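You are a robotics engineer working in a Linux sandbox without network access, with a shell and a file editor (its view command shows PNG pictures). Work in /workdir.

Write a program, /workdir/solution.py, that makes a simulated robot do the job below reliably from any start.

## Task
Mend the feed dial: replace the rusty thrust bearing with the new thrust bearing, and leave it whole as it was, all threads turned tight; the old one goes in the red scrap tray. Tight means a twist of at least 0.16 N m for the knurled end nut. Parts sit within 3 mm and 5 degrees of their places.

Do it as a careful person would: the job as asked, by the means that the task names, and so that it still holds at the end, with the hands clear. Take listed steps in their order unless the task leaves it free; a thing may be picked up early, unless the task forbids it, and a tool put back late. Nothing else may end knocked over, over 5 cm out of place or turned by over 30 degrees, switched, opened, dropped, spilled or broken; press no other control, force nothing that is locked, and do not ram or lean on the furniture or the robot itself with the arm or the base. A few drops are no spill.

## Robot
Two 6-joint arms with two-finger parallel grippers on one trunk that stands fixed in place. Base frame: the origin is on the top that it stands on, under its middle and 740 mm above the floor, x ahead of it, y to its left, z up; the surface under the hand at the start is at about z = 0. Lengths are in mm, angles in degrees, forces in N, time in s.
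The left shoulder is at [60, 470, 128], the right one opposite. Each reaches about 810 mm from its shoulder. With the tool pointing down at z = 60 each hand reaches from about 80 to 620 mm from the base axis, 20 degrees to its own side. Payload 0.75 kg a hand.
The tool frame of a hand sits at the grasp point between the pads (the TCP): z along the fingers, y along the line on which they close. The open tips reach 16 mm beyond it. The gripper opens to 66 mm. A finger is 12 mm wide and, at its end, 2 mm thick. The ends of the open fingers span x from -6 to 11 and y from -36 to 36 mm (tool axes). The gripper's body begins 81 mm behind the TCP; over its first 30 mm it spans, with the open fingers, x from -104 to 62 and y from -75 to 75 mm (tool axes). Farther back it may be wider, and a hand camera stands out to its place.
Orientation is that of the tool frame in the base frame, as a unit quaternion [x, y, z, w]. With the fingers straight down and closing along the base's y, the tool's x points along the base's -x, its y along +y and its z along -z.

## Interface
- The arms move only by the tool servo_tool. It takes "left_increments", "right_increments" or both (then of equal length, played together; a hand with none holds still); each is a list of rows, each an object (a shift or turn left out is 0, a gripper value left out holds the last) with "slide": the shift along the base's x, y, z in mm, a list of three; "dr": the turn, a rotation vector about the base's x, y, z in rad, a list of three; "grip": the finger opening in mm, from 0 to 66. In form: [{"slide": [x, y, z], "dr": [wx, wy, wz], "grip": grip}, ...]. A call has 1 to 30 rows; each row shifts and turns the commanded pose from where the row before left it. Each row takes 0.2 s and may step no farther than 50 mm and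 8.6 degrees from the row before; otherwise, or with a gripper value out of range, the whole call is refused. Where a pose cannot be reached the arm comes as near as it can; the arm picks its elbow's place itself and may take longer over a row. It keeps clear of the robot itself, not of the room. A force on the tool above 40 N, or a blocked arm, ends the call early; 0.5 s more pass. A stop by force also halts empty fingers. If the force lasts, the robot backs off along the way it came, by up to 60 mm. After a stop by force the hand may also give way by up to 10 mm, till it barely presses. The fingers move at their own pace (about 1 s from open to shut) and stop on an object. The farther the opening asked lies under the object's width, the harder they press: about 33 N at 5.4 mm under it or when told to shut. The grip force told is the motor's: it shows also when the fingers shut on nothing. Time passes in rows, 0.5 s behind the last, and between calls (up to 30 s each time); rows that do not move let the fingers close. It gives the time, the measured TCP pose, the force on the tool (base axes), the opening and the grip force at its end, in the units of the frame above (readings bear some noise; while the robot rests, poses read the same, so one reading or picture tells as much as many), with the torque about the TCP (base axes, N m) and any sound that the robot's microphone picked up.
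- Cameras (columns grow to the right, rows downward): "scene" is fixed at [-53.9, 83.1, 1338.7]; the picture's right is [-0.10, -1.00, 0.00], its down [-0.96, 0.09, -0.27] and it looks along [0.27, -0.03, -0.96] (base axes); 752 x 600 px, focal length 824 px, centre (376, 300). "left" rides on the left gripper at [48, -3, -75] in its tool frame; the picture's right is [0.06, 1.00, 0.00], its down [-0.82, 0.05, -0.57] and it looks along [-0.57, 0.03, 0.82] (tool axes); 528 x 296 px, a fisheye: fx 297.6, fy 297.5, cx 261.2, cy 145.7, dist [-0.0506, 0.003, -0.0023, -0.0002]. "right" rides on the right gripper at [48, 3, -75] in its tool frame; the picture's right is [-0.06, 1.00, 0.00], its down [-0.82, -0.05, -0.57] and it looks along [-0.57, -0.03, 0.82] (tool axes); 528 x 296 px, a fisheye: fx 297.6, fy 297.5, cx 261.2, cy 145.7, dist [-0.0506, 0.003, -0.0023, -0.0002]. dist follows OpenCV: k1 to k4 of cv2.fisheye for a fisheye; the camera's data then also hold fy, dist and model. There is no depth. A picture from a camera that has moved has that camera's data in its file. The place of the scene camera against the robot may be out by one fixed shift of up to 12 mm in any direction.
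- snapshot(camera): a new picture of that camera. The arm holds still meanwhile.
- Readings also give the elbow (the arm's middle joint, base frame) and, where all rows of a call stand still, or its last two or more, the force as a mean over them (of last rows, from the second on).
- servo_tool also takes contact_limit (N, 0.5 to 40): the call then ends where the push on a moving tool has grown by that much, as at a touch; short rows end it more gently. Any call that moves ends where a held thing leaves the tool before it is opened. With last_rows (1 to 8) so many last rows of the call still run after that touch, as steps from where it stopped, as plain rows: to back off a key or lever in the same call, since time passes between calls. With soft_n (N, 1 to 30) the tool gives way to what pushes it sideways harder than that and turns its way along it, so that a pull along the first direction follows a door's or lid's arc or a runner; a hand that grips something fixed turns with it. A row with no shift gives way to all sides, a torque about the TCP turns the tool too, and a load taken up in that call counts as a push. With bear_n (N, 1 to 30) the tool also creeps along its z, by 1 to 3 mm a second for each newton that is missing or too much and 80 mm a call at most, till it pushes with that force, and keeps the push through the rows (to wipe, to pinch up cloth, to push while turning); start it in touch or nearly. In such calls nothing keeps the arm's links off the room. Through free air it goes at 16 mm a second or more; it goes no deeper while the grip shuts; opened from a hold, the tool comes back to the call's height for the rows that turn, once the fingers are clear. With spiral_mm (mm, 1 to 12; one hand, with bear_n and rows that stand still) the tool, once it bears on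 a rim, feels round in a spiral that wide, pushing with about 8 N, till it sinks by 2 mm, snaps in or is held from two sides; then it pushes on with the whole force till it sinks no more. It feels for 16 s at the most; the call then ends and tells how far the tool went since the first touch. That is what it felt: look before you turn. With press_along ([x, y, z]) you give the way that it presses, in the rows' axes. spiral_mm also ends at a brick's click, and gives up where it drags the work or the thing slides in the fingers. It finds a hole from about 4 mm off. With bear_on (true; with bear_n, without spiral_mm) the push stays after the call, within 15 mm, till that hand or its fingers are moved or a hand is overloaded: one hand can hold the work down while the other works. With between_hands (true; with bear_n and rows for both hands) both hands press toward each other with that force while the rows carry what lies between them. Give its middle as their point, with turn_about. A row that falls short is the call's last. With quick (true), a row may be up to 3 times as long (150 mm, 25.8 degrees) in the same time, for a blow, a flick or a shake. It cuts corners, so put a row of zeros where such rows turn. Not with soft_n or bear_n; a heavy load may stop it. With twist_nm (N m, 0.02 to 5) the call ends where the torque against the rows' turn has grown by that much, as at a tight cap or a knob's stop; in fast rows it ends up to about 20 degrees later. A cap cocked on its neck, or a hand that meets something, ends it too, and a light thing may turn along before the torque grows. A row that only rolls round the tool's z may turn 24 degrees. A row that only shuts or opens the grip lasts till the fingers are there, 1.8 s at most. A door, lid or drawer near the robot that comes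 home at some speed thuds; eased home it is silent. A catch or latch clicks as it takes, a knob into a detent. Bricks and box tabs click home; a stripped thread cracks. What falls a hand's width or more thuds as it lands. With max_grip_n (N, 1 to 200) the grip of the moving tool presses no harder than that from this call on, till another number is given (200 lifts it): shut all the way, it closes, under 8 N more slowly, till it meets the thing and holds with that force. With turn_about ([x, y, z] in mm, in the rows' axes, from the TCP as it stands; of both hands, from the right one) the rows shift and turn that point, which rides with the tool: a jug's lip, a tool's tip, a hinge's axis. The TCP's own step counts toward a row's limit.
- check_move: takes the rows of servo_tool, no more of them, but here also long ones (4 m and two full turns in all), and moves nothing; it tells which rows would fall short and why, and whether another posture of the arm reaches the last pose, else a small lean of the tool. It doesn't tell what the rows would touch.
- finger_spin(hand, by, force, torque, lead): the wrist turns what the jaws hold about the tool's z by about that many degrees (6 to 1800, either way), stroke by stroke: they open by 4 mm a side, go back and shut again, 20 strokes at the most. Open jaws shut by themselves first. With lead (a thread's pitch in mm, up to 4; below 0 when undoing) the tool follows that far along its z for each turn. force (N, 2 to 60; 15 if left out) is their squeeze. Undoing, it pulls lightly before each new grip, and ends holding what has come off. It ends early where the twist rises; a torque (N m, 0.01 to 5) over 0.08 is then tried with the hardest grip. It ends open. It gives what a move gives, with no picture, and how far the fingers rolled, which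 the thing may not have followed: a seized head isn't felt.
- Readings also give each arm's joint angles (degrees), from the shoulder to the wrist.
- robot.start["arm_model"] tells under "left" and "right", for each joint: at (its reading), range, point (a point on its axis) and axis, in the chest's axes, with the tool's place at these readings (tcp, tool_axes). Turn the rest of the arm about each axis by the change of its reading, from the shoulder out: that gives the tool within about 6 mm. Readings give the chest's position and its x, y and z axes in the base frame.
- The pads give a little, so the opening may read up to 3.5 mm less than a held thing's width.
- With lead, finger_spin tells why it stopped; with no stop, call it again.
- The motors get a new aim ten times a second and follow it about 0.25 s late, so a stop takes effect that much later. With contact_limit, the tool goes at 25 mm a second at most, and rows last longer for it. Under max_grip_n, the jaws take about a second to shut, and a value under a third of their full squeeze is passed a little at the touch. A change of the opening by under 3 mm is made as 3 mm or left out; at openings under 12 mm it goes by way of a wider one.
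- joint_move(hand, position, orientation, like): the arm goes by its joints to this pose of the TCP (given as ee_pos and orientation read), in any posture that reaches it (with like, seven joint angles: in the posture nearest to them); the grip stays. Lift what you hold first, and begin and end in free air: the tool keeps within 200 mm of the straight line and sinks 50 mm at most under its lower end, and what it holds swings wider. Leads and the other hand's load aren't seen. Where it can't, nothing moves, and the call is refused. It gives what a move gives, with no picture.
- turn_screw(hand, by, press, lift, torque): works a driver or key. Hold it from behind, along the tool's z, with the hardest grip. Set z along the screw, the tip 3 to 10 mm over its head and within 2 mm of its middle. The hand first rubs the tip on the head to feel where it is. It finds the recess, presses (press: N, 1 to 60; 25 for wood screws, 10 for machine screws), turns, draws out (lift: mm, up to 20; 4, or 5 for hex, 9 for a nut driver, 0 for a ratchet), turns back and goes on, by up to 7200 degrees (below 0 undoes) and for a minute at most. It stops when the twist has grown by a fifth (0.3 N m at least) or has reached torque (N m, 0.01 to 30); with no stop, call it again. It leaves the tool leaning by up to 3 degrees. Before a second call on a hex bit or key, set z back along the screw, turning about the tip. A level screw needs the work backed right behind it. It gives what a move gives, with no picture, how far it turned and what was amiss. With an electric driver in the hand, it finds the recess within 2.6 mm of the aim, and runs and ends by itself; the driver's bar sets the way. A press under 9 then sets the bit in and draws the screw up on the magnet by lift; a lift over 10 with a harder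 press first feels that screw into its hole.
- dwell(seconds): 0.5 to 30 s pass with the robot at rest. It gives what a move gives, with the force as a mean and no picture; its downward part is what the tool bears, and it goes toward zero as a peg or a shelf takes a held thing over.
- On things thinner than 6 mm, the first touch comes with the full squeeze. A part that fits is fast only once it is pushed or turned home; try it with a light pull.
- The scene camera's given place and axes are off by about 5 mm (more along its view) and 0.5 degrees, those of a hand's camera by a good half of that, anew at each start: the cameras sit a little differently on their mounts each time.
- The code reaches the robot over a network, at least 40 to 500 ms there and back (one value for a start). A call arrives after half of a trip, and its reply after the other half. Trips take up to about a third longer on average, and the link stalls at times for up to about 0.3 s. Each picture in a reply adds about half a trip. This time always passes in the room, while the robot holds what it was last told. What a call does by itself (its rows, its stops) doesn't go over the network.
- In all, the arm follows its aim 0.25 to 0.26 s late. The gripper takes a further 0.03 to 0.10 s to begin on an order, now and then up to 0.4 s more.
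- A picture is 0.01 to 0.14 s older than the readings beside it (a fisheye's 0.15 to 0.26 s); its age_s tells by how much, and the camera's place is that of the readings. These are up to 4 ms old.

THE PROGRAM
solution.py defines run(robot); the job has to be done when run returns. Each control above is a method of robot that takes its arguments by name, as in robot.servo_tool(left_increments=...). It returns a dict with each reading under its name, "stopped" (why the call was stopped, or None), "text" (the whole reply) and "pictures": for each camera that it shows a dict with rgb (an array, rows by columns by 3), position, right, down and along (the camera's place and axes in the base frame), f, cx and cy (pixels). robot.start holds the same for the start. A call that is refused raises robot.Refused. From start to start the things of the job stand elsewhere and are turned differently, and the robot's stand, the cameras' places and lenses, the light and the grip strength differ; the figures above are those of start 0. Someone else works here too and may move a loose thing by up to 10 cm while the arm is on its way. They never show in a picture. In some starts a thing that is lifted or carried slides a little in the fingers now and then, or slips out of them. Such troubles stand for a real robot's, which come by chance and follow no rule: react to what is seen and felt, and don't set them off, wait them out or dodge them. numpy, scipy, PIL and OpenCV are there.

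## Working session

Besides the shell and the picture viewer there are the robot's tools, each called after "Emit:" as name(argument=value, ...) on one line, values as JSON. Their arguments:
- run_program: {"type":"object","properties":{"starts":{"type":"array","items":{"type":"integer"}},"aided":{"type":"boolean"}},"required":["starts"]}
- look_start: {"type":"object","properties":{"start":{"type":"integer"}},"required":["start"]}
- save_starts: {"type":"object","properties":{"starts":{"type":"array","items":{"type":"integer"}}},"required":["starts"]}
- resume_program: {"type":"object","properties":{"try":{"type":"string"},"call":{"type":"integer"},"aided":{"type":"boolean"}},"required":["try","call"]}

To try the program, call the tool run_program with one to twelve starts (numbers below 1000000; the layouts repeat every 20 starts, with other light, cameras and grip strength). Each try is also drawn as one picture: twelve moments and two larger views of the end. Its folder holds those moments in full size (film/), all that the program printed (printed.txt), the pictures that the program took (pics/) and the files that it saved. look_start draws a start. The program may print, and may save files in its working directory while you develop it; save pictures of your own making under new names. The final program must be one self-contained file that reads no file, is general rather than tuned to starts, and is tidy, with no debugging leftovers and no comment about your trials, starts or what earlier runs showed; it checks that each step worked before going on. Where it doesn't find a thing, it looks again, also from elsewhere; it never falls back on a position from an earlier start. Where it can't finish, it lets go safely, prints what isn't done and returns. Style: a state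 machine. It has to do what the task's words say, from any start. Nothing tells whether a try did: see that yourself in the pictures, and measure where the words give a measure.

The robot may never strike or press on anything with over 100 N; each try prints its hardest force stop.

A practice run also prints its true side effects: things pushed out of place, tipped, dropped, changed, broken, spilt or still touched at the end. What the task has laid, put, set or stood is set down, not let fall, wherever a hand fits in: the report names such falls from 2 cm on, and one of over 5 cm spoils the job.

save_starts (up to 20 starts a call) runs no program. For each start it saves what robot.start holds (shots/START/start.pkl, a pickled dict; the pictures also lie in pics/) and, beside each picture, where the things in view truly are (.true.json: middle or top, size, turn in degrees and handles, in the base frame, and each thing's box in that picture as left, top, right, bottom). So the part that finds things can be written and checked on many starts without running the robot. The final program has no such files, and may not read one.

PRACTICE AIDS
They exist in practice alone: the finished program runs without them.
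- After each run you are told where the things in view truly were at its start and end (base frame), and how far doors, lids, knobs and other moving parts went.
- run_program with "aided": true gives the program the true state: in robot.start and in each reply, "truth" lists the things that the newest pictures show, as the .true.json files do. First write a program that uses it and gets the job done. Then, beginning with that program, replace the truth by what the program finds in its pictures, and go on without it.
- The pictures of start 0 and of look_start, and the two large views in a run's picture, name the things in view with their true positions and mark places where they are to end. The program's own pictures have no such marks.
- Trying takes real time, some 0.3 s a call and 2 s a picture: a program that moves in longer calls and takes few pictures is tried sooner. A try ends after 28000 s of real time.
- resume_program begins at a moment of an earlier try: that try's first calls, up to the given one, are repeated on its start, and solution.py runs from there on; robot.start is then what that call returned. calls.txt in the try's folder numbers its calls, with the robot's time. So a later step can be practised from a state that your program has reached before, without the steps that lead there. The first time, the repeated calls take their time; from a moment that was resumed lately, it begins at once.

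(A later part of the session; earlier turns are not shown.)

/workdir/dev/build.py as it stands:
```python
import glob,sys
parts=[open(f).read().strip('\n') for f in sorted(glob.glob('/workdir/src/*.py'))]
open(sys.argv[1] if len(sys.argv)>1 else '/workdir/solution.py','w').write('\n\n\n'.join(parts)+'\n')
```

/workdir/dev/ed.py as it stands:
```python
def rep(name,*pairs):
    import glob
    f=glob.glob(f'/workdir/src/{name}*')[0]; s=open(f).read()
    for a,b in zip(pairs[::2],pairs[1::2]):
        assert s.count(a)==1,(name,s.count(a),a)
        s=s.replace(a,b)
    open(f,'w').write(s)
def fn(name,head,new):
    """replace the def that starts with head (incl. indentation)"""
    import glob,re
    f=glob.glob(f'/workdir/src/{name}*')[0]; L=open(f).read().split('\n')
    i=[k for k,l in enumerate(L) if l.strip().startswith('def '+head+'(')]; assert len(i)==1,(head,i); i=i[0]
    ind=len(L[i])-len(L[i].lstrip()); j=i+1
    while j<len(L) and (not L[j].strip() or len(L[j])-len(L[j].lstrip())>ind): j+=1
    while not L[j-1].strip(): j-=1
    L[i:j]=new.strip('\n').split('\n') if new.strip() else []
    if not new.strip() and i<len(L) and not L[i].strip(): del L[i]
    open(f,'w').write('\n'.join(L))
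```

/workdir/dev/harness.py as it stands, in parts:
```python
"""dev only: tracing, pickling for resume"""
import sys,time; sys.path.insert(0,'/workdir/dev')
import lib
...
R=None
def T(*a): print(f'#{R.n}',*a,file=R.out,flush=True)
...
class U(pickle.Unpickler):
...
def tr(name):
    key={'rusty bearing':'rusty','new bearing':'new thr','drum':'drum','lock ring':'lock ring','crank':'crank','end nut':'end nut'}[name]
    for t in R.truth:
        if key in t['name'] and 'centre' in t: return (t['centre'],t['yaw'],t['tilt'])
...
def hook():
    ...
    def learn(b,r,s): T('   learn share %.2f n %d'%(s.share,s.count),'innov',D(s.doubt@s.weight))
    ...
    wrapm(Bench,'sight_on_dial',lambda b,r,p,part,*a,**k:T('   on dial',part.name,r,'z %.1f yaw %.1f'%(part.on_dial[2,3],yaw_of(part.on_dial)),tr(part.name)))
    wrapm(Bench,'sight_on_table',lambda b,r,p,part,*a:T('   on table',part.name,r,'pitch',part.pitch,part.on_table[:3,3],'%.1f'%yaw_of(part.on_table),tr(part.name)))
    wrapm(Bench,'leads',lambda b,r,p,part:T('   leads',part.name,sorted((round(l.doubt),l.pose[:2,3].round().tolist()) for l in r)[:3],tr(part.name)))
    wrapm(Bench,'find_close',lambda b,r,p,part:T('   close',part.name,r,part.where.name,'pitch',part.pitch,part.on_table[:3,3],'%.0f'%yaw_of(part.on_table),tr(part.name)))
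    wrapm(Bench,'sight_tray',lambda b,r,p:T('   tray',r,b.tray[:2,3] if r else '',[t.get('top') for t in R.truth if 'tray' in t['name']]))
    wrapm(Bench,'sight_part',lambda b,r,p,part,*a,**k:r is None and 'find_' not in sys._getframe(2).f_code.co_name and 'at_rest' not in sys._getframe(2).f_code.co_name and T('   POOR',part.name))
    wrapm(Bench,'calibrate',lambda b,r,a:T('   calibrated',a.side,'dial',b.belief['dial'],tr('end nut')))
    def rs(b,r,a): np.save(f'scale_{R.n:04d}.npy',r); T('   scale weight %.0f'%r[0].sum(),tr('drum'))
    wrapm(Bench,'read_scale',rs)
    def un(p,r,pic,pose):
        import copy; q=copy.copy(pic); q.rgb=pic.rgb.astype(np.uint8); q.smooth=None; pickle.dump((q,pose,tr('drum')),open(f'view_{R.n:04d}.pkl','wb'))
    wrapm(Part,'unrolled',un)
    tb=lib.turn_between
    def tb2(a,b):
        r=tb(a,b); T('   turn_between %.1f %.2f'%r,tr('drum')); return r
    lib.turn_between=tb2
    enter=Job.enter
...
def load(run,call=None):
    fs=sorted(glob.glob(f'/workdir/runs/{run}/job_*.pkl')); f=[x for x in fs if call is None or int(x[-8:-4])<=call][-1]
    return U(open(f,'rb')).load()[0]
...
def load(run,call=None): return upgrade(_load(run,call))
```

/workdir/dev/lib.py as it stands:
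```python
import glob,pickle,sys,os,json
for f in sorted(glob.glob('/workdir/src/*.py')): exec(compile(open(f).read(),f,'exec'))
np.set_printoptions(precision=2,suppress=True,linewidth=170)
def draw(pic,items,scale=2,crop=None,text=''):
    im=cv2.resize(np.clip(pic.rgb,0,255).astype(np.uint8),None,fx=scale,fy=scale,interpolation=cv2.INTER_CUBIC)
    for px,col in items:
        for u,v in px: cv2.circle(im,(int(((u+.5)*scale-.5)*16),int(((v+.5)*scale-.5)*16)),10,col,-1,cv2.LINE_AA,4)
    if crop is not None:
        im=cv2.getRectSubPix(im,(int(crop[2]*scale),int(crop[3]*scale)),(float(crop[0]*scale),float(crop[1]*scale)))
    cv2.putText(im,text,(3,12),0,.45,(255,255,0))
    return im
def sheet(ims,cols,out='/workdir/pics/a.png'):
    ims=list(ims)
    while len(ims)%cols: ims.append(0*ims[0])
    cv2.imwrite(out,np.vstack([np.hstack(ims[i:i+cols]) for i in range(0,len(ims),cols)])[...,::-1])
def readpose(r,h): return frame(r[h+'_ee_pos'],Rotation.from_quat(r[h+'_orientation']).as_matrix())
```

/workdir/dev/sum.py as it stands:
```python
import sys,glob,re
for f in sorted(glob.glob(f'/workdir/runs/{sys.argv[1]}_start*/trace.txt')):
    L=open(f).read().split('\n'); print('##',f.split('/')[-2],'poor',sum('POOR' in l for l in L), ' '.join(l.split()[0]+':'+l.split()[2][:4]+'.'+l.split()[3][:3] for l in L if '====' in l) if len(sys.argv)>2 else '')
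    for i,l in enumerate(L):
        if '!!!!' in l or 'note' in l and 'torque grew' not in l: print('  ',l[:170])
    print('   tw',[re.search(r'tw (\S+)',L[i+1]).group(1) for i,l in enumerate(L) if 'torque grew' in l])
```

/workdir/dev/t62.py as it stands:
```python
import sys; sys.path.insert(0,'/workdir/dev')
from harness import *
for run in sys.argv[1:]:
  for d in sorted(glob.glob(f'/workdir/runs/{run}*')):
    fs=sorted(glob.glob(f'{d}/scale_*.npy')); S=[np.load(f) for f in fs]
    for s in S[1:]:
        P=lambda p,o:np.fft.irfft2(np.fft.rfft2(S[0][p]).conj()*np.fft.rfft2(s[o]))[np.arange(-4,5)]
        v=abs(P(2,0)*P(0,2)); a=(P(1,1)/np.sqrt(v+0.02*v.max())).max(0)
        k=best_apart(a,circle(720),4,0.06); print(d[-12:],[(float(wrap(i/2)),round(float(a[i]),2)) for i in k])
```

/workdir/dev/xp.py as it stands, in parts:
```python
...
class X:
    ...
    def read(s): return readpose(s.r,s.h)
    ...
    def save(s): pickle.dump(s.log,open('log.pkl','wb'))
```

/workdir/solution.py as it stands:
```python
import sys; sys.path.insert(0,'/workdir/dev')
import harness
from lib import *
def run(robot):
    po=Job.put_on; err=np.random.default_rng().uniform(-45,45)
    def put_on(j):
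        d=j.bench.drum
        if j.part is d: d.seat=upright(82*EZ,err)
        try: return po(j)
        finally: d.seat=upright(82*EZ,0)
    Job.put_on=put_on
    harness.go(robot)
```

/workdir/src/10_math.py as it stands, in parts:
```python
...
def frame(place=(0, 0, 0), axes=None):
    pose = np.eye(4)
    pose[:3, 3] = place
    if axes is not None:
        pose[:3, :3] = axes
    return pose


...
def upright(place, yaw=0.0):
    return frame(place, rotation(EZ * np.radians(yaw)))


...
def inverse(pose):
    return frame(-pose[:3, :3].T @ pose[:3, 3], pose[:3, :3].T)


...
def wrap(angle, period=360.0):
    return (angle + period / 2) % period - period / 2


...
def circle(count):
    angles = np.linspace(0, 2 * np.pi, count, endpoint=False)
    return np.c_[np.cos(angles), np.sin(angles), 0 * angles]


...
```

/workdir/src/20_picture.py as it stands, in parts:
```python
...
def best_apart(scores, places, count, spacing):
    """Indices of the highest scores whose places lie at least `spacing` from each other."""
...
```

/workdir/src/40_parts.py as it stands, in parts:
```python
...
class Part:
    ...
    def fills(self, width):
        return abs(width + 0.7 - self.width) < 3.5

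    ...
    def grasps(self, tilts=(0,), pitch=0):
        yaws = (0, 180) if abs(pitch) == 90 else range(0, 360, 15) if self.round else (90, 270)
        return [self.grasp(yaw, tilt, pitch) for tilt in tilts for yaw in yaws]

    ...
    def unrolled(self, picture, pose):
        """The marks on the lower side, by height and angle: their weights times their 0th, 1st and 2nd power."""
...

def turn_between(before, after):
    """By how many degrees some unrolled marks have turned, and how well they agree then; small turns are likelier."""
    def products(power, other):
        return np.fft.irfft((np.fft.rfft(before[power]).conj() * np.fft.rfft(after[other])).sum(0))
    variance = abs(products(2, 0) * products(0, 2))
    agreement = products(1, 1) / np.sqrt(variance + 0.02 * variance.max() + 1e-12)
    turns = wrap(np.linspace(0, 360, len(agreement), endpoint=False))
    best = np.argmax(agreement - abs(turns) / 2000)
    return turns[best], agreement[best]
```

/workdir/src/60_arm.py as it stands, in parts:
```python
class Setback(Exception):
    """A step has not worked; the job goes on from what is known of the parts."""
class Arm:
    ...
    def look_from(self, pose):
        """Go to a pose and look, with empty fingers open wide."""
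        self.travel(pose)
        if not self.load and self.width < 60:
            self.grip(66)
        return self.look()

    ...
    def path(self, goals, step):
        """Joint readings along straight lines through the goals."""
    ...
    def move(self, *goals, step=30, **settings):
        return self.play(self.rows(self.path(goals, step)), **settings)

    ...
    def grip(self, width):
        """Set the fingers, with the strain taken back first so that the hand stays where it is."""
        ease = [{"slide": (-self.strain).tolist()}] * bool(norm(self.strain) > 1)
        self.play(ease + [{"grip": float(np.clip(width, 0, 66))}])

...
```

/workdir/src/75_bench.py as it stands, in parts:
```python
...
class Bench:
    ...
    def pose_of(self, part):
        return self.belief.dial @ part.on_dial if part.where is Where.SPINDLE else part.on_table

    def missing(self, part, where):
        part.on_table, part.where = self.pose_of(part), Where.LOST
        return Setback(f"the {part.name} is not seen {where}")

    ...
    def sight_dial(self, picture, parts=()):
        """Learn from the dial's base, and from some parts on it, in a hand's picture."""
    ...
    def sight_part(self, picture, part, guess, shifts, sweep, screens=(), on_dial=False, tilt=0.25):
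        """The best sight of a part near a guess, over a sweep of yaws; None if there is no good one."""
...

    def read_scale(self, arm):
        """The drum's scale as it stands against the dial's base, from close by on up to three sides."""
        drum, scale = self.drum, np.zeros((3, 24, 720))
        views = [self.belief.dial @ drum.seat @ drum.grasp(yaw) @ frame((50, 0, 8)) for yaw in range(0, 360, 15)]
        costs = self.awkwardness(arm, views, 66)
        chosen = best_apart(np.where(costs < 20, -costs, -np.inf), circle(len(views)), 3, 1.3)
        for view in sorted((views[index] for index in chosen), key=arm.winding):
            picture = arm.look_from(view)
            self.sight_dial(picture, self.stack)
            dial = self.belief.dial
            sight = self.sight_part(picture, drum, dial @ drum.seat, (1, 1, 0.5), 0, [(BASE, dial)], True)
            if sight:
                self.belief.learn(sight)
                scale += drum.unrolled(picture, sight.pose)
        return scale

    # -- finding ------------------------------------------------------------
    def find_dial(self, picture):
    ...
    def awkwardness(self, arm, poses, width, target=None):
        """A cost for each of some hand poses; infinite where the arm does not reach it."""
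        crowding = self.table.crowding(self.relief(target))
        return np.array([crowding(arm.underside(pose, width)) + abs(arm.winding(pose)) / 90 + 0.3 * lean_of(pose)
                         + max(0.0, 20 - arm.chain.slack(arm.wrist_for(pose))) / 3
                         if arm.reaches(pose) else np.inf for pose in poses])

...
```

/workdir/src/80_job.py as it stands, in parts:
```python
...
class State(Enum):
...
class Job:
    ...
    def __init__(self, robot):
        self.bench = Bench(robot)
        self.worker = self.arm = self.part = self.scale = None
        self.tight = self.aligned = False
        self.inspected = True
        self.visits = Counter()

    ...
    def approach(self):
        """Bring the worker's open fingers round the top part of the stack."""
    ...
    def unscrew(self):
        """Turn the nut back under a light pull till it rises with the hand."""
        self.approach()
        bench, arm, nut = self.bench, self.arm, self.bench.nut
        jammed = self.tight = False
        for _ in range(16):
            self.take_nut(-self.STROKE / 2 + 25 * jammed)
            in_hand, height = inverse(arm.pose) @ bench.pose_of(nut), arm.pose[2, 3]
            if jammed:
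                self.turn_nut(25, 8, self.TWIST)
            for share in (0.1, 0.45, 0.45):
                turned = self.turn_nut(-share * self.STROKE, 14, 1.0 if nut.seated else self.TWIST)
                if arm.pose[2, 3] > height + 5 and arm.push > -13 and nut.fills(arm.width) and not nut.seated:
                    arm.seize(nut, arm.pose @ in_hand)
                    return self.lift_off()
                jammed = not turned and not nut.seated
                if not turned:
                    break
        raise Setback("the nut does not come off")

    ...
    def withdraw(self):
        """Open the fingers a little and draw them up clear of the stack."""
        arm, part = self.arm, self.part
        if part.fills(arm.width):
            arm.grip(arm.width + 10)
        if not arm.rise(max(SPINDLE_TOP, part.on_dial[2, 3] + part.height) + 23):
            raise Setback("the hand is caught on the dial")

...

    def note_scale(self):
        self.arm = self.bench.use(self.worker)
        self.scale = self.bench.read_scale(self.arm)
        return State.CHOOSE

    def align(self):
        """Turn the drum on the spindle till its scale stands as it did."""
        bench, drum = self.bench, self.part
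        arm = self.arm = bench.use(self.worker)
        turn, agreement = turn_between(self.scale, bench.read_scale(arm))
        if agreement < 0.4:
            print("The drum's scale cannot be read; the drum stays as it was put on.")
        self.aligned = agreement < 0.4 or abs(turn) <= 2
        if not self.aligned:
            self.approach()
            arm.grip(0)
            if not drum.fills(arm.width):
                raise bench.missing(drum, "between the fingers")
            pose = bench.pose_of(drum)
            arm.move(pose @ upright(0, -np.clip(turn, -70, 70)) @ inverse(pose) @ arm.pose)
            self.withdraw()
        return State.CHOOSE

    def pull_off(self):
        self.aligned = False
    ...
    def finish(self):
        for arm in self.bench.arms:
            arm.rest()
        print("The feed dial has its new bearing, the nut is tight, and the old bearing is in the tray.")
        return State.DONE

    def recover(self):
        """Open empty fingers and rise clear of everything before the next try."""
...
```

Emit:
run_program(starts=[310,311,312,313,316,318], aided=true)

```text
start 310: the program ran to its end; ended at 1150 s after 726 calls; force stops 0; side effects: none; picture: runs/038_start310/film.png
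truly, at the start (base frame, mm): new thrust bearing middle [202.0, 66.0, 6.0], turned 152.0 degrees; graduated drum middle [320.0, -30.0, 93.0], turned -90.0 degrees; black lock ring middle [320.0, -30.0, 110.0], turned -90.0 degrees; ball crank middle [320.0, -36.0, 143.0], turned -90.0 degrees; knurled end nut middle [320.0, -30.0, 144.0], turned -90.0 degrees; rusty thrust bearing middle [320.0, -30.0, 76.0], turned -90.0 degrees; red scrap tray top [391.0, 215.0, 4.0], turned 98.0 degrees; feed dial leaflet middle [509.0, -136.0, 133.0], turned -81.0 degrees; red scrap tray middle [391.0, 215.0, 13.0], turned -82.0 degrees; blue twist drill middle [250.0, 391.0, 30.0], turned -90.0 degrees; bronze reducing sleeve middle [388.0, 391.0, 30.0], turned -90.0 degrees; red bar stop middle [259.0, 447.0, 30.0], turned -90.0 degrees; bronze reducing sleeve middle [388.0, 447.0, 30.0], turned -90.0 degrees
truly, at the end (base frame, mm): new thrust bearing middle [320.0, -30.0, 76.0], turned 136.0 degrees; graduated drum middle [320.0, -30.0, 93.0], turned -91.0 degrees; black lock ring middle [320.0, -30.0, 110.0], turned -90.0 degrees; ball crank middle [320.0, -36.0, 143.0], turned -90.0 degrees; knurled end nut middle [320.0, -30.0, 144.0], turned -18.0 degrees; rusty thrust bearing middle [384.0, 216.0, 10.0], turned 0.0 degrees; red scrap tray top [391.0, 215.0, 4.0], turned 98.0 degrees; red bar stop middle [259.0, 447.0, 30.0], turned -90.0 degrees; blue twist drill middle [250.0, 391.0, 30.0], turned -90.0 degrees; tooling board middle [305.0, 475.0, 15.0], turned -90.0 degrees; bronze reducing sleeve middle [388.0, 447.0, 30.0], turned -90.0 degrees; bronze reducing sleeve middle [388.0, 391.0, 30.0], turned -90.0 degrees; bronze reducing sleeve middle [388.0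, 503.0, 30.0], turned -90.0 degrees; bronze reducing sleeve middle [388.0, 559.0, 30.0], turned -90.0 degrees; red scrap tray middle [391.0, 215.0, 13.0], turned -82.0 degrees
The feed dial has its new bearing, the nut is tight, and the old bearing is in the tray.
calls 726 clock 1149.5 cpu 75

start 311: the program ran to its end; ended at 1032 s after 694 calls; force stops 0; side effects: none; picture: runs/038_start311/film.png
truly, at the start (base frame, mm): new thrust bearing middle [238.0, -48.0, 6.0], turned -35.0 degrees; graduated drum middle [370.0, -80.0, 93.0], turned -90.0 degrees; black lock ring middle [370.0, -80.0, 110.0], turned -90.0 degrees; ball crank middle [370.0, -86.0, 143.0], turned -90.0 degrees; knurled end nut middle [370.0, -80.0, 144.0], turned -90.0 degrees; red scrap tray top [387.0, 164.0, 4.0], turned 69.0 degrees; red scrap tray middle [387.0, 164.0, 13.0], turned -111.0 degrees; feed dial leaflet middle [603.0, -181.0, 133.0], turned -84.0 degrees; blue twist drill middle [300.0, 341.0, 30.0], turned -90.0 degrees; bronze reducing sleeve middle [438.0, 341.0, 30.0], turned -90.0 degrees; red bar stop middle [309.0, 397.0, 30.0], turned -90.0 degrees
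truly, at the end (base frame, mm): new thrust bearing middle [370.0, -80.0, 76.0], turned -64.0 degrees; graduated drum middle [370.0, -80.0, 93.0], turned -90.0 degrees; black lock ring middle [370.0, -80.0, 110.0], turned -90.0 degrees; ball crank middle [370.0, -86.0, 143.0], turned -90.0 degrees; knurled end nut middle [370.0, -80.0, 144.0], turned 3.0 degrees; rusty thrust bearing middle [385.0, 165.0, 10.0], turned -30.0 degrees; red scrap tray top [387.0, 164.0, 4.0], turned 69.0 degrees; green countersink middle [309.0, 453.0, 30.0], turned -90.0 degrees; red bar stop middle [309.0, 397.0, 30.0], turned -90.0 degrees; blue twist drill middle [300.0, 341.0, 30.0], turned -90.0 degrees; tooling board middle [355.0, 425.0, 15.0], turned -90.0 degrees; bronze reducing sleeve middle [438.0, 397.0, 30.0], turned -90.0 degrees; bronze reducing sleeve middle [438.0, 341.0, 30.0], turned -90.0 degrees; red scrap tray middle [387.0, 164.0, 13.0], turned -111.0 degrees
The feed dial has its new bearing, the nut is tight, and the old bearing is in the tray.
calls 694 clock 1031.5 cpu 72

start 312: the program ran to its end; ended at 1193 s after 725 calls; force stops 0; side effects: none; picture: runs/038_start312/film.png
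truly, at the start (base frame, mm): new thrust bearing middle [320.0, -26.0, 6.0], turned -163.0 degrees; graduated drum middle [370.0, -130.0, 93.0], turned -90.0 degrees; black lock ring middle [370.0, -130.0, 110.0], turned -90.0 degrees; ball crank middle [370.0, -136.0, 143.0], turned -90.0 degrees; knurled end nut middle [370.0, -130.0, 144.0], turned -90.0 degrees; red scrap tray top [406.0, 109.0, 4.0], turned 124.0 degrees; red scrap tray middle [406.0, 109.0, 13.0], turned -56.0 degrees; blue twist drill middle [300.0, 291.0, 30.0], turned -90.0 degrees; bronze reducing sleeve middle [438.0, 291.0, 30.0], turned -90.0 degrees; red bar stop middle [309.0, 347.0, 30.0], turned -90.0 degrees; bronze reducing sleeve middle [438.0, 347.0, 30.0], turned -90.0 degrees; green countersink middle [309.0, 403.0, 30.0], turned -90.0 degrees; tooling board middle [355.0, 375.0, 15.0], turned -90.0 degrees; feed dial leaflet middle [641.0, -186.0, 133.0], turned -97.0 degrees
truly, at the end (base frame, mm): graduated drum middle [370.0, -130.0, 93.0], turned -91.0 degrees; black lock ring middle [370.0, -130.0, 110.0], turned -90.0 degrees; ball crank middle [370.0, -136.0, 143.0], turned -89.0 degrees; knurled end nut middle [370.0, -130.0, 144.0], turned 0.0 degrees; rusty thrust bearing middle [405.0, 115.0, 10.0], turned 30.0 degrees; red scrap tray top [406.0, 109.0, 4.0], turned 124.0 degrees; green countersink middle [309.0, 403.0, 30.0], turned -90.0 degrees; yellow center drill middle [310.0, 459.0, 30.0], turned -90.0 degrees; red bar stop middle [309.0, 347.0, 30.0], turned -90.0 degrees; blue twist drill middle [300.0, 291.0, 30.0], turned -90.0 degrees; tooling board middle [355.0, 375.0, 15.0], turned -90.0 degrees; bronze reducing sleeve middle [438.0, 347.0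, 30.0], turned -90.0 degrees; bronze reducing sleeve middle [438.0, 291.0, 30.0], turned -90.0 degrees
PICK_UP: the drum is not seen where it was
The feed dial has its new bearing, the nut is tight, and the old bearing is in the tray.
calls 725 clock 1192.8 cpu 92

start 313: the program ran to its end; ended at 1447 s after 896 calls; force stops 0; side effects: none; picture: runs/038_start313/film.png
truly, at the start (base frame, mm): new thrust bearing middle [222.0, -217.0, 6.0], turned -21.0 degrees; graduated drum middle [320.0, -180.0, 93.0], turned -90.0 degrees; black lock ring middle [320.0, -180.0, 110.0], turned -90.0 degrees; ball crank middle [320.0, -186.0, 143.0], turned -90.0 degrees; knurled end nut middle [320.0, -180.0, 144.0], turned -90.0 degrees; rusty thrust bearing middle [320.0, -180.0, 76.0], turned -90.0 degrees; red scrap tray top [325.0, -39.0, 4.0], turned 15.0 degrees; yellow center drill middle [261.0, 409.0, 30.0], turned -90.0 degrees; bronze reducing sleeve middle [388.0, 409.0, 30.0], turned -90.0 degrees; green countersink middle [259.0, 353.0, 30.0], turned -90.0 degrees; bronze reducing sleeve middle [388.0, 353.0, 30.0], turned -90.0 degrees; red bar stop middle [259.0, 297.0, 30.0], turned -90.0 degrees; tooling board middle [305.0, 325.0, 15.0], turned -90.0 degrees; bronze reducing sleeve middle [388.0, 297.0, 30.0], turned -90.0 degrees; blue twist drill middle [250.0, 241.0, 30.0], turned -90.0 degrees; bronze reducing sleeve middle [388.0, 241.0, 30.0], turned -90.0 degrees
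truly, at the end (base frame, mm): new thrust bearing middle [320.0, -180.0, 76.0], turned -142.0 degrees; graduated drum middle [320.0, -180.0, 93.0], turned -90.0 degrees; black lock ring middle [320.0, -180.0, 110.0], turned -59.0 degrees; ball crank middle [320.0, -186.0, 143.0], turned -89.0 degrees; knurled end nut middle [320.0, -180.0, 144.0], turned -151.0 degrees; rusty thrust bearing middle [326.0, -40.0, 10.0], turned -30.0 degrees; red scrap tray top [325.0, -39.0, 4.0], turned 15.0 degrees; yellow center drill middle [261.0, 409.0, 30.0], turned -90.0 degrees; green countersink middle [259.0, 353.0, 30.0], turned -90.0 degrees; red bar stop middle [259.0, 297.0, 30.0], turned -90.0 degrees; bronze reducing sleeve middle [388.0, 409.0, 30.0], turned -90.0 degrees; bronze reducing sleeve middle [388.0, 353.0, 30.0], turned -90.0 degrees; tooling board middle [305.0, 325.0, 15.0], turned -90.0 degrees; blue twist drill middle [250.0, 241.0, 30.0], turned -90.0 degrees; bronze reducing sleeve middle [388.0, 297.0, 30.0], turned -90.0 degrees; bronze reducing sleeve middle [388.0, 241.0, 30.0], turned -90.0 degrees
PULL_OFF: the rusty bearing has slipped out of the fingers
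PUT_ON: the drum has slipped out of the fingers
PICK_UP: the lock ring has slipped out of the fingers
PICK_UP: the lock ring has slipped out of the fingers
PICK_UP: the end nut has slipped out of the fingers
The feed dial has its new bearing, the nut is tight, and the old bearing is in the tray.
calls 896 clock 1446.9 cpu 169

start 316: the program ran to its end; ended at 1195 s after 736 calls; force stops 0; side effects: none; picture: runs/038_start316/film.png
truly, at the start (base frame, mm): new thrust bearing middle [269.0, 3.0, 6.0], turned -60.0 degrees; graduated drum middle [370.0, -30.0, 93.0], turned -90.0 degrees; black lock ring middle [370.0, -30.0, 110.0], turned -90.0 degrees; ball crank middle [370.0, -36.0, 143.0], turned -90.0 degrees; knurled end nut middle [370.0, -30.0, 144.0], turned -90.0 degrees; red scrap tray top [323.0, 147.0, 4.0], turned -110.0 degrees; red scrap tray middle [323.0, 147.0, 13.0], turned 70.0 degrees; feed dial leaflet middle [604.0, 78.0, 133.0], turned -93.0 degrees; blue twist drill middle [300.0, 391.0, 30.0], turned -90.0 degrees; bronze reducing sleeve middle [438.0, 391.0, 30.0], turned -90.0 degrees
truly, at the end (base frame, mm): new thrust bearing middle [370.0, -30.0, 76.0], turned -44.0 degrees; graduated drum middle [370.0, -30.0, 93.0], turned -90.0 degrees; black lock ring middle [370.0, -30.0, 110.0], turned -91.0 degrees; ball crank middle [370.0, -36.0, 143.0], turned -90.0 degrees; knurled end nut middle [370.0, -30.0, 144.0], turned 2.0 degrees; rusty thrust bearing middle [320.0, 147.0, 10.0], turned -30.0 degrees; red scrap tray top [323.0, 147.0, 4.0], turned -110.0 degrees; red bar stop middle [309.0, 447.0, 30.0], turned -90.0 degrees; blue twist drill middle [300.0, 391.0, 30.0], turned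 -90.0 degrees; green countersink middle [309.0, 503.0, 30.0], turned -90.0 degrees; yellow center drill middle [311.0, 559.0, 30.0], turned -90.0 degrees; tooling board middle [355.0, 475.0, 15.0], turned -90.0 degrees; bronze reducing sleeve middle [438.0, 447.0, 30.0], turned -90.0 degrees; bronze reducing sleeve middle [438.0, 391.0, 30.0], turned -90.0 degrees; bronze reducing sleeve middle [438.0, 503.0, 30.0], turned -90.0 degrees; red scrap tray middle [323.0, 147.0, 13.0], turned 70.0 degrees
The feed dial has its new bearing, the nut is tight, and the old bearing is in the tray.
calls 736 clock 1194.9 cpu 77

start 318: the program ran to its end; ended at 1054 s after 737 calls; force stops 0; side effects: none; picture: runs/038_start318/film.png
truly, at the start (base frame, mm): new thrust bearing middle [390.0, 82.0, 6.0], turned 93.0 degrees; graduated drum middle [370.0, -30.0, 93.0], turned -90.0 degrees; black lock ring middle [370.0, -30.0, 110.0], turned -90.0 degrees; ball crank middle [370.0, -36.0, 143.0], turned -90.0 degrees; knurled end nut middle [370.0, -30.0, 144.0], turned -90.0 degrees; red scrap tray top [269.0, 125.0, 4.0], turned 40.0 degrees; red scrap tray middle [269.0, 125.0, 13.0], turned -140.0 degrees; feed dial leaflet middle [587.0, -120.0, 133.0], turned -83.0 degrees; blue twist drill middle [300.0, 391.0, 30.0], turned -90.0 degrees; bronze reducing sleeve middle [438.0, 391.0, 30.0], turned -90.0 degrees
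truly, at the end (base frame, mm): new thrust bearing middle [370.0, -30.0, 76.0], turned 18.0 degrees; graduated drum middle [370.0, -30.0, 93.0], turned -90.0 degrees; black lock ring middle [370.0, -30.0, 110.0], turned -90.0 degrees; ball crank middle [370.0, -36.0, 143.0], turned -90.0 degrees; knurled end nut middle [370.0, -30.0, 144.0], turned 21.0 degrees; rusty thrust bearing middle [266.0, 127.0, 10.0], turned -75.0 degrees; red scrap tray top [269.0, 125.0, 4.0], turned 40.0 degrees; blue twist drill middle [300.0, 391.0, 30.0], turned -90.0 degrees; tooling board middle [355.0, 475.0, 15.0], turned -90.0 degrees; bronze reducing sleeve middle [438.0, 391.0, 30.0], turned -90.0 degrees; red scrap tray middle [269.0, 125.0, 13.0], turned -140.0 degrees
The feed dial has its new bearing, the nut is tight, and the old bearing is in the tray.
calls 737 clock 1053.9 cpu 81
```

```bash
cd /workdir && cp dev/solution_038.py solution.py; python dev/t62.py 038; grep -h turn_between runs/038*/trace.txt; python dev/sum.py 038
```

```text
038_start310 [(26.0, 0.72), (-155.5, 0.48), (-12.0, 0.28), (-80.5, 0.27)]
038_start310 [(-0.5, 0.82), (179.0, 0.57), (89.0, 0.29), (-38.0, 0.24)]
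038_start311 [(-21.0, 0.61), (159.0, 0.54), (17.0, 0.29), (-163.0, 0.25)]
038_start311 [(0.0, 0.73), (179.5, 0.62), (142.5, 0.25), (38.0, 0.23)]
038_start312 [(-14.0, 0.91), (166.0, 0.73), (24.0, 0.32), (-52.0, 0.31)]
038_start312 [(-0.5, 0.84), (-180.0, 0.69), (-38.0, 0.35), (142.0, 0.33)]
038_start313 [(30.0, 0.65), (-150.0, 0.5), (172.0, 0.38), (-7.5, 0.35)]
038_start313 [(0.0, 0.71), (179.5, 0.66), (-107.5, 0.31), (37.5, 0.29)]
038_start316 [(-15.0, 0.77), (165.0, 0.69), (74.5, 0.28), (-105.0, 0.24)]
038_start316 [(0.0, 0.7), (-180.0, 0.64), (89.5, 0.28), (142.5, 0.24)]
038_start318 [(137.0, 0.43), (-43.0, 0.43), (174.0, 0.28), (30.5, 0.24)]
038_start318 [(0.0, 0.72), (-179.5, 0.59), (-37.0, 0.27), (-142.0, 0.25)]
#434    turn_between 26.0 0.72 ([320.0, -30.0, 93.0], -65.0, 0)
#464    turn_between -0.5 0.82 ([320.0, -30.0, 93.0], -91.0, 0)
#429    turn_between -21.0 0.61 ([370.0, -80.0, 93.0], -110.0, 0)
#464    turn_between 0.0 0.73 ([370.0, -80.0, 93.0], -90.0, 0)
#453    turn_between -14.0 0.91 ([370.0, -130.0, 93.0], -104.0, 0)
#486    turn_between -0.5 0.84 ([370.0, -130.0, 93.0], -91.0, 0)
#457    turn_between 30.0 0.65 ([320.0, -180.0, 93.0], -61.0, 0)
#492    turn_between 0.0 0.71 ([320.0, -180.0, 93.0], -90.0, 0)
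#444    turn_between -15.0 0.77 ([370.0, -30.0, 93.0], -105.0, 0)
#482    turn_between 0.0 0.70 ([370.0, -30.0, 93.0], -90.0, 0)
#473    turn_between -43.0 0.43 ([370.0, -30.0, 93.0], -133.0, 0)
#506    turn_between 0.0 0.72 ([370.0, -30.0, 93.0], -90.0, 0)
## 038_start310 poor 6 
   #557    note stopped in row 3 (right hand): it sank and bears again, or is held from two sides; the commanded pose is now the measured one ['the right tool went since the
   tw ['0.35', '0.26']
## 038_start311 poor 0 
   tw ['0.31', '0.10']
## 038_start312 poor 5 
   #377 !!!! Setback('the drum is not seen where it was')
   tw ['0.34', '0.24']
## 038_start313 poor 2 
   #250 !!!! Setback('the rusty bearing has slipped out of the fingers')
   #378    note stopped in row 1 (right hand): the held thing left the tool; the commanded pose is now the measured one ['stopped in row 1 (right hand): the held thing left 
   #378 !!!! Setback('the drum has slipped out of the fingers')
   #504    note stopped in row 3 (right hand): the held thing left the tool; the commanded pose is now the measured one ['stopped in row 3 (right hand): the held thing left 
   #504 !!!! Setback('the lock ring has slipped out of the fingers')
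   #540    note stopped in row 4 (right hand): the held thing left the tool; the commanded pose is now the measured one ['stopped in row 4 (right hand): the held thing left 
   #540 !!!! Setback('the lock ring has slipped out of the fingers')
   #661    note stopped in row 3 (right hand): the held thing left the tool; the commanded pose is now the measured one ['stopped in row 3 (right hand): the held thing left 
   #661 !!!! Setback('the end nut has slipped out of the fingers')
   tw ['0.33', '0.22']
## 038_start316 poor 3 
   tw ['0.32', '0.10']
## 038_start318 poor 0 
   #337    note None ['left hand out of reach, approached as far as the arm can: row 30 (row 30: the arm is stretched; short by 5.0 mm and 4.0 degrees)']
   tw ['0.35', '0.33']
```

```bash
cd /workdir && python - <<'E'
import sys; sys.path.insert(0,'dev')
from ed import *
fn('40','turn_between','''
def turn_between(before, after):
    """The likeliest turn, in degrees, between two lists of unrolled views, and how well they agree at it."""
    if not (before and after):
        return 0.0, 0.0
    products = np.fft.irfft((np.fft.rfft(sum(before)).conj() * np.fft.rfft(sum(after))[::-1]).sum(1))
    variance = abs(products[0] * products[2])
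    agreement = products[1] / np.sqrt(variance + 0.02 * variance.max() + 1e-12)
    turns = wrap(np.linspace(0, 360, len(agreement), endpoint=False))
    best = np.argmax(agreement - abs(turns) / 1500)
    return turns[best], agreement[best]
''')
fn('75','read_scale','''
    def read_scale(self, arm):
        """The drum's scale as it stands against the dial's base, unrolled from close by on up to three sides."""
        drum, scale = self.drum, []
        views = [self.belief.dial @ drum.seat @ grasp @ frame((50, 0, 8)) for grasp in drum.grasps()]
        costs = self.awkwardness(arm, views, 66)
        chosen = best_apart(np.where(costs < 20, -costs, -np.inf), circle(len(views)), 3, 1.3)
        for view in sorted((views[index] for index in chosen), key=arm.winding):
            picture = arm.look_from(view)
            self.sight_dial(picture, self.stack)
            dial = self.belief.dial
            sight = self.sight_part(picture, drum, dial @ drum.seat, (1, 1, 0.5), 0, [(BASE, dial)], True)
            if sight:
                self.belief.learn(sight)
                scale.append(drum.unrolled(picture, sight.pose))
        return scale
''')
fn('80','align','''
    def align(self):
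        """Turn the drum on the spindle till its scale stands as it did."""
        bench, drum = self.bench, self.part
        arm = self.arm = bench.use(self.worker)
        turn, agreement = turn_between(self.scale, bench.read_scale(arm))
        if agreement < 0.3:
            raise Setback("the drum's scale is not made out")
        self.aligned = abs(turn) <= 2
        if not self.aligned:
            self.approach()
            arm.grip(0)
            if not drum.fills(arm.width):
                raise bench.missing(drum, "between the fingers")
            pose = bench.pose_of(drum)
            arm.move(pose @ upright(0, -np.clip(turn, -70, 70)) @ inverse(pose) @ arm.pose)
            self.withdraw()
        return State.CHOOSE
''')
rep('80','''        self.tight = self.aligned = False
        self.inspected = True
''','''        self.tight = False
        self.inspected = self.aligned = True
''','''        self.aligned = False
        self.approach()
''','''        self.aligned &= self.part is not self.bench.drum
        self.approach()
''','''    def note_scale(self):
''','''    def note_scale(self):
        """Note how the drum's scale stands before the drum comes off."""
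''','''old bearing is in the tray.")
''','''old bearing is in the tray.")
        if not self.aligned:
            print("Not done: the drum's scale is not known to stand as it did.")
''')
E
python dev/build.py && python dev/names.py solution.py; python - <<'E'
import sys; sys.path.insert(0,'/workdir/dev')
from harness import *
for d in sorted(glob.glob('/workdir/runs/03[78]*')):
    S=[np.load(f) for f in sorted(glob.glob(d+'/scale_*.npy'))]
    print(d[-8:],[np.round(turn_between([S[0]],[s]),2) for s in S[1:]])
print(turn_between([],[S[0]]), turn_between([0*S[0]],[S[0]]))
s=open('/workdir/dev/harness.py').read()
s=s.replace("np.save(f'scale_{R.n:04d}.npy',r); T('   scale weight %.0f'%r[0].sum(),tr('drum'))","np.save(f'scale_{R.n:04d}.npy',sum(r)); T('   scale views',len(r),tr('drum'))")
open('/workdir/dev/harness.py','w').write(s)
E
```

```text
undefined set()
unused {'scrap', 'inspect', 'align', 'survey', 'unscrew', 'tighten', 'give_up', 'pick_up', 'score', 'note_scale', 'search', 'pull_off', 'choose', 'put_on', 'identify'}
unknown attrs {'T'}
long [] 1994 lines
start309 [array([47.  ,  0.51]), array([-1.  ,  0.89])]
start310 [array([26.  ,  0.72]), array([-0.5 ,  0.82])]
start311 [array([-21.  ,   0.61]), array([0.  , 0.73])]
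start312 [array([-14.  ,   0.91]), array([-0.5 ,  0.84])]
start313 [array([30.  ,  0.65]), array([0.  , 0.71])]
start316 [array([-15.  ,   0.77]), array([0. , 0.7])]
start318 [array([-43.  ,   0.43]), array([0.  , 0.72])]
(0.0, 0.0) (np.float64(0.0), np.float64(0.0))
```

View /workdir/runs/038_start313/film.png

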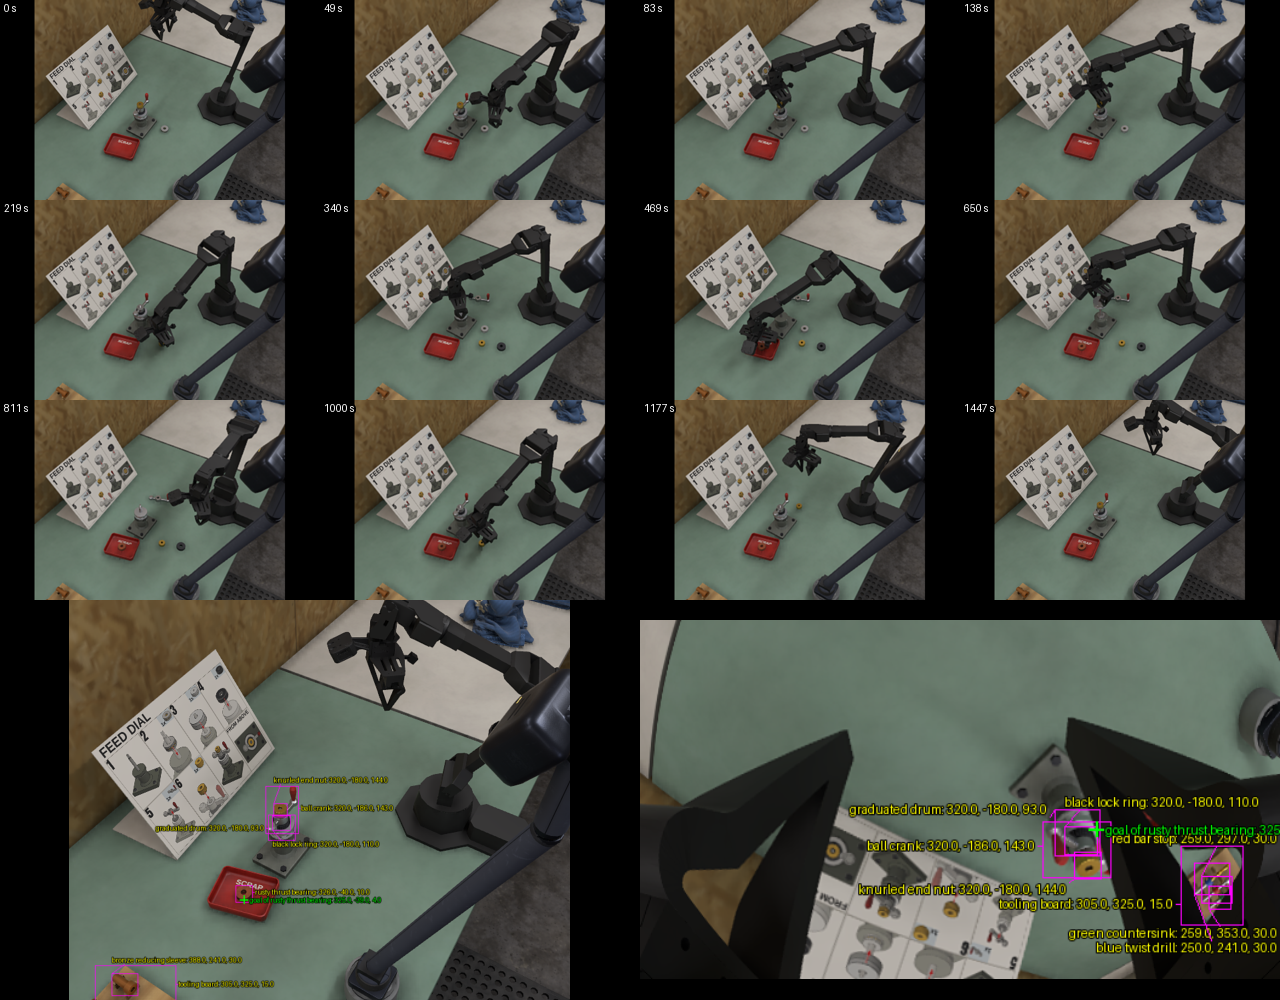

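```bash
cd /workdir && cp solution.py dev/solution_039.py && cp -r src dev/src_v8 && head -20 solution.py && grep -n "harness\|open(\|pickle" solution.py
```

```text
"""Replaces the thrust bearing of the feed dial.

The dial is taken apart from the top (nut, crank, lock ring, drum, bearing), the rusty
bearing goes into the scrap tray, and the stack is built up again on the new one. The
hands' true poses come from fitting known shapes to the pictures of their cameras.
"""
from collections import Counter, namedtuple
from contextlib import suppress
from enum import Enum, auto
from itertools import islice

import cv2
import numpy as np
from numpy.linalg import norm
from scipy.ndimage import gaussian_filter1d
from scipy.spatial.transform import Rotation


# ---------------------------------------------------------------------------
# Frames (4 x 4 matrices, mm)
```

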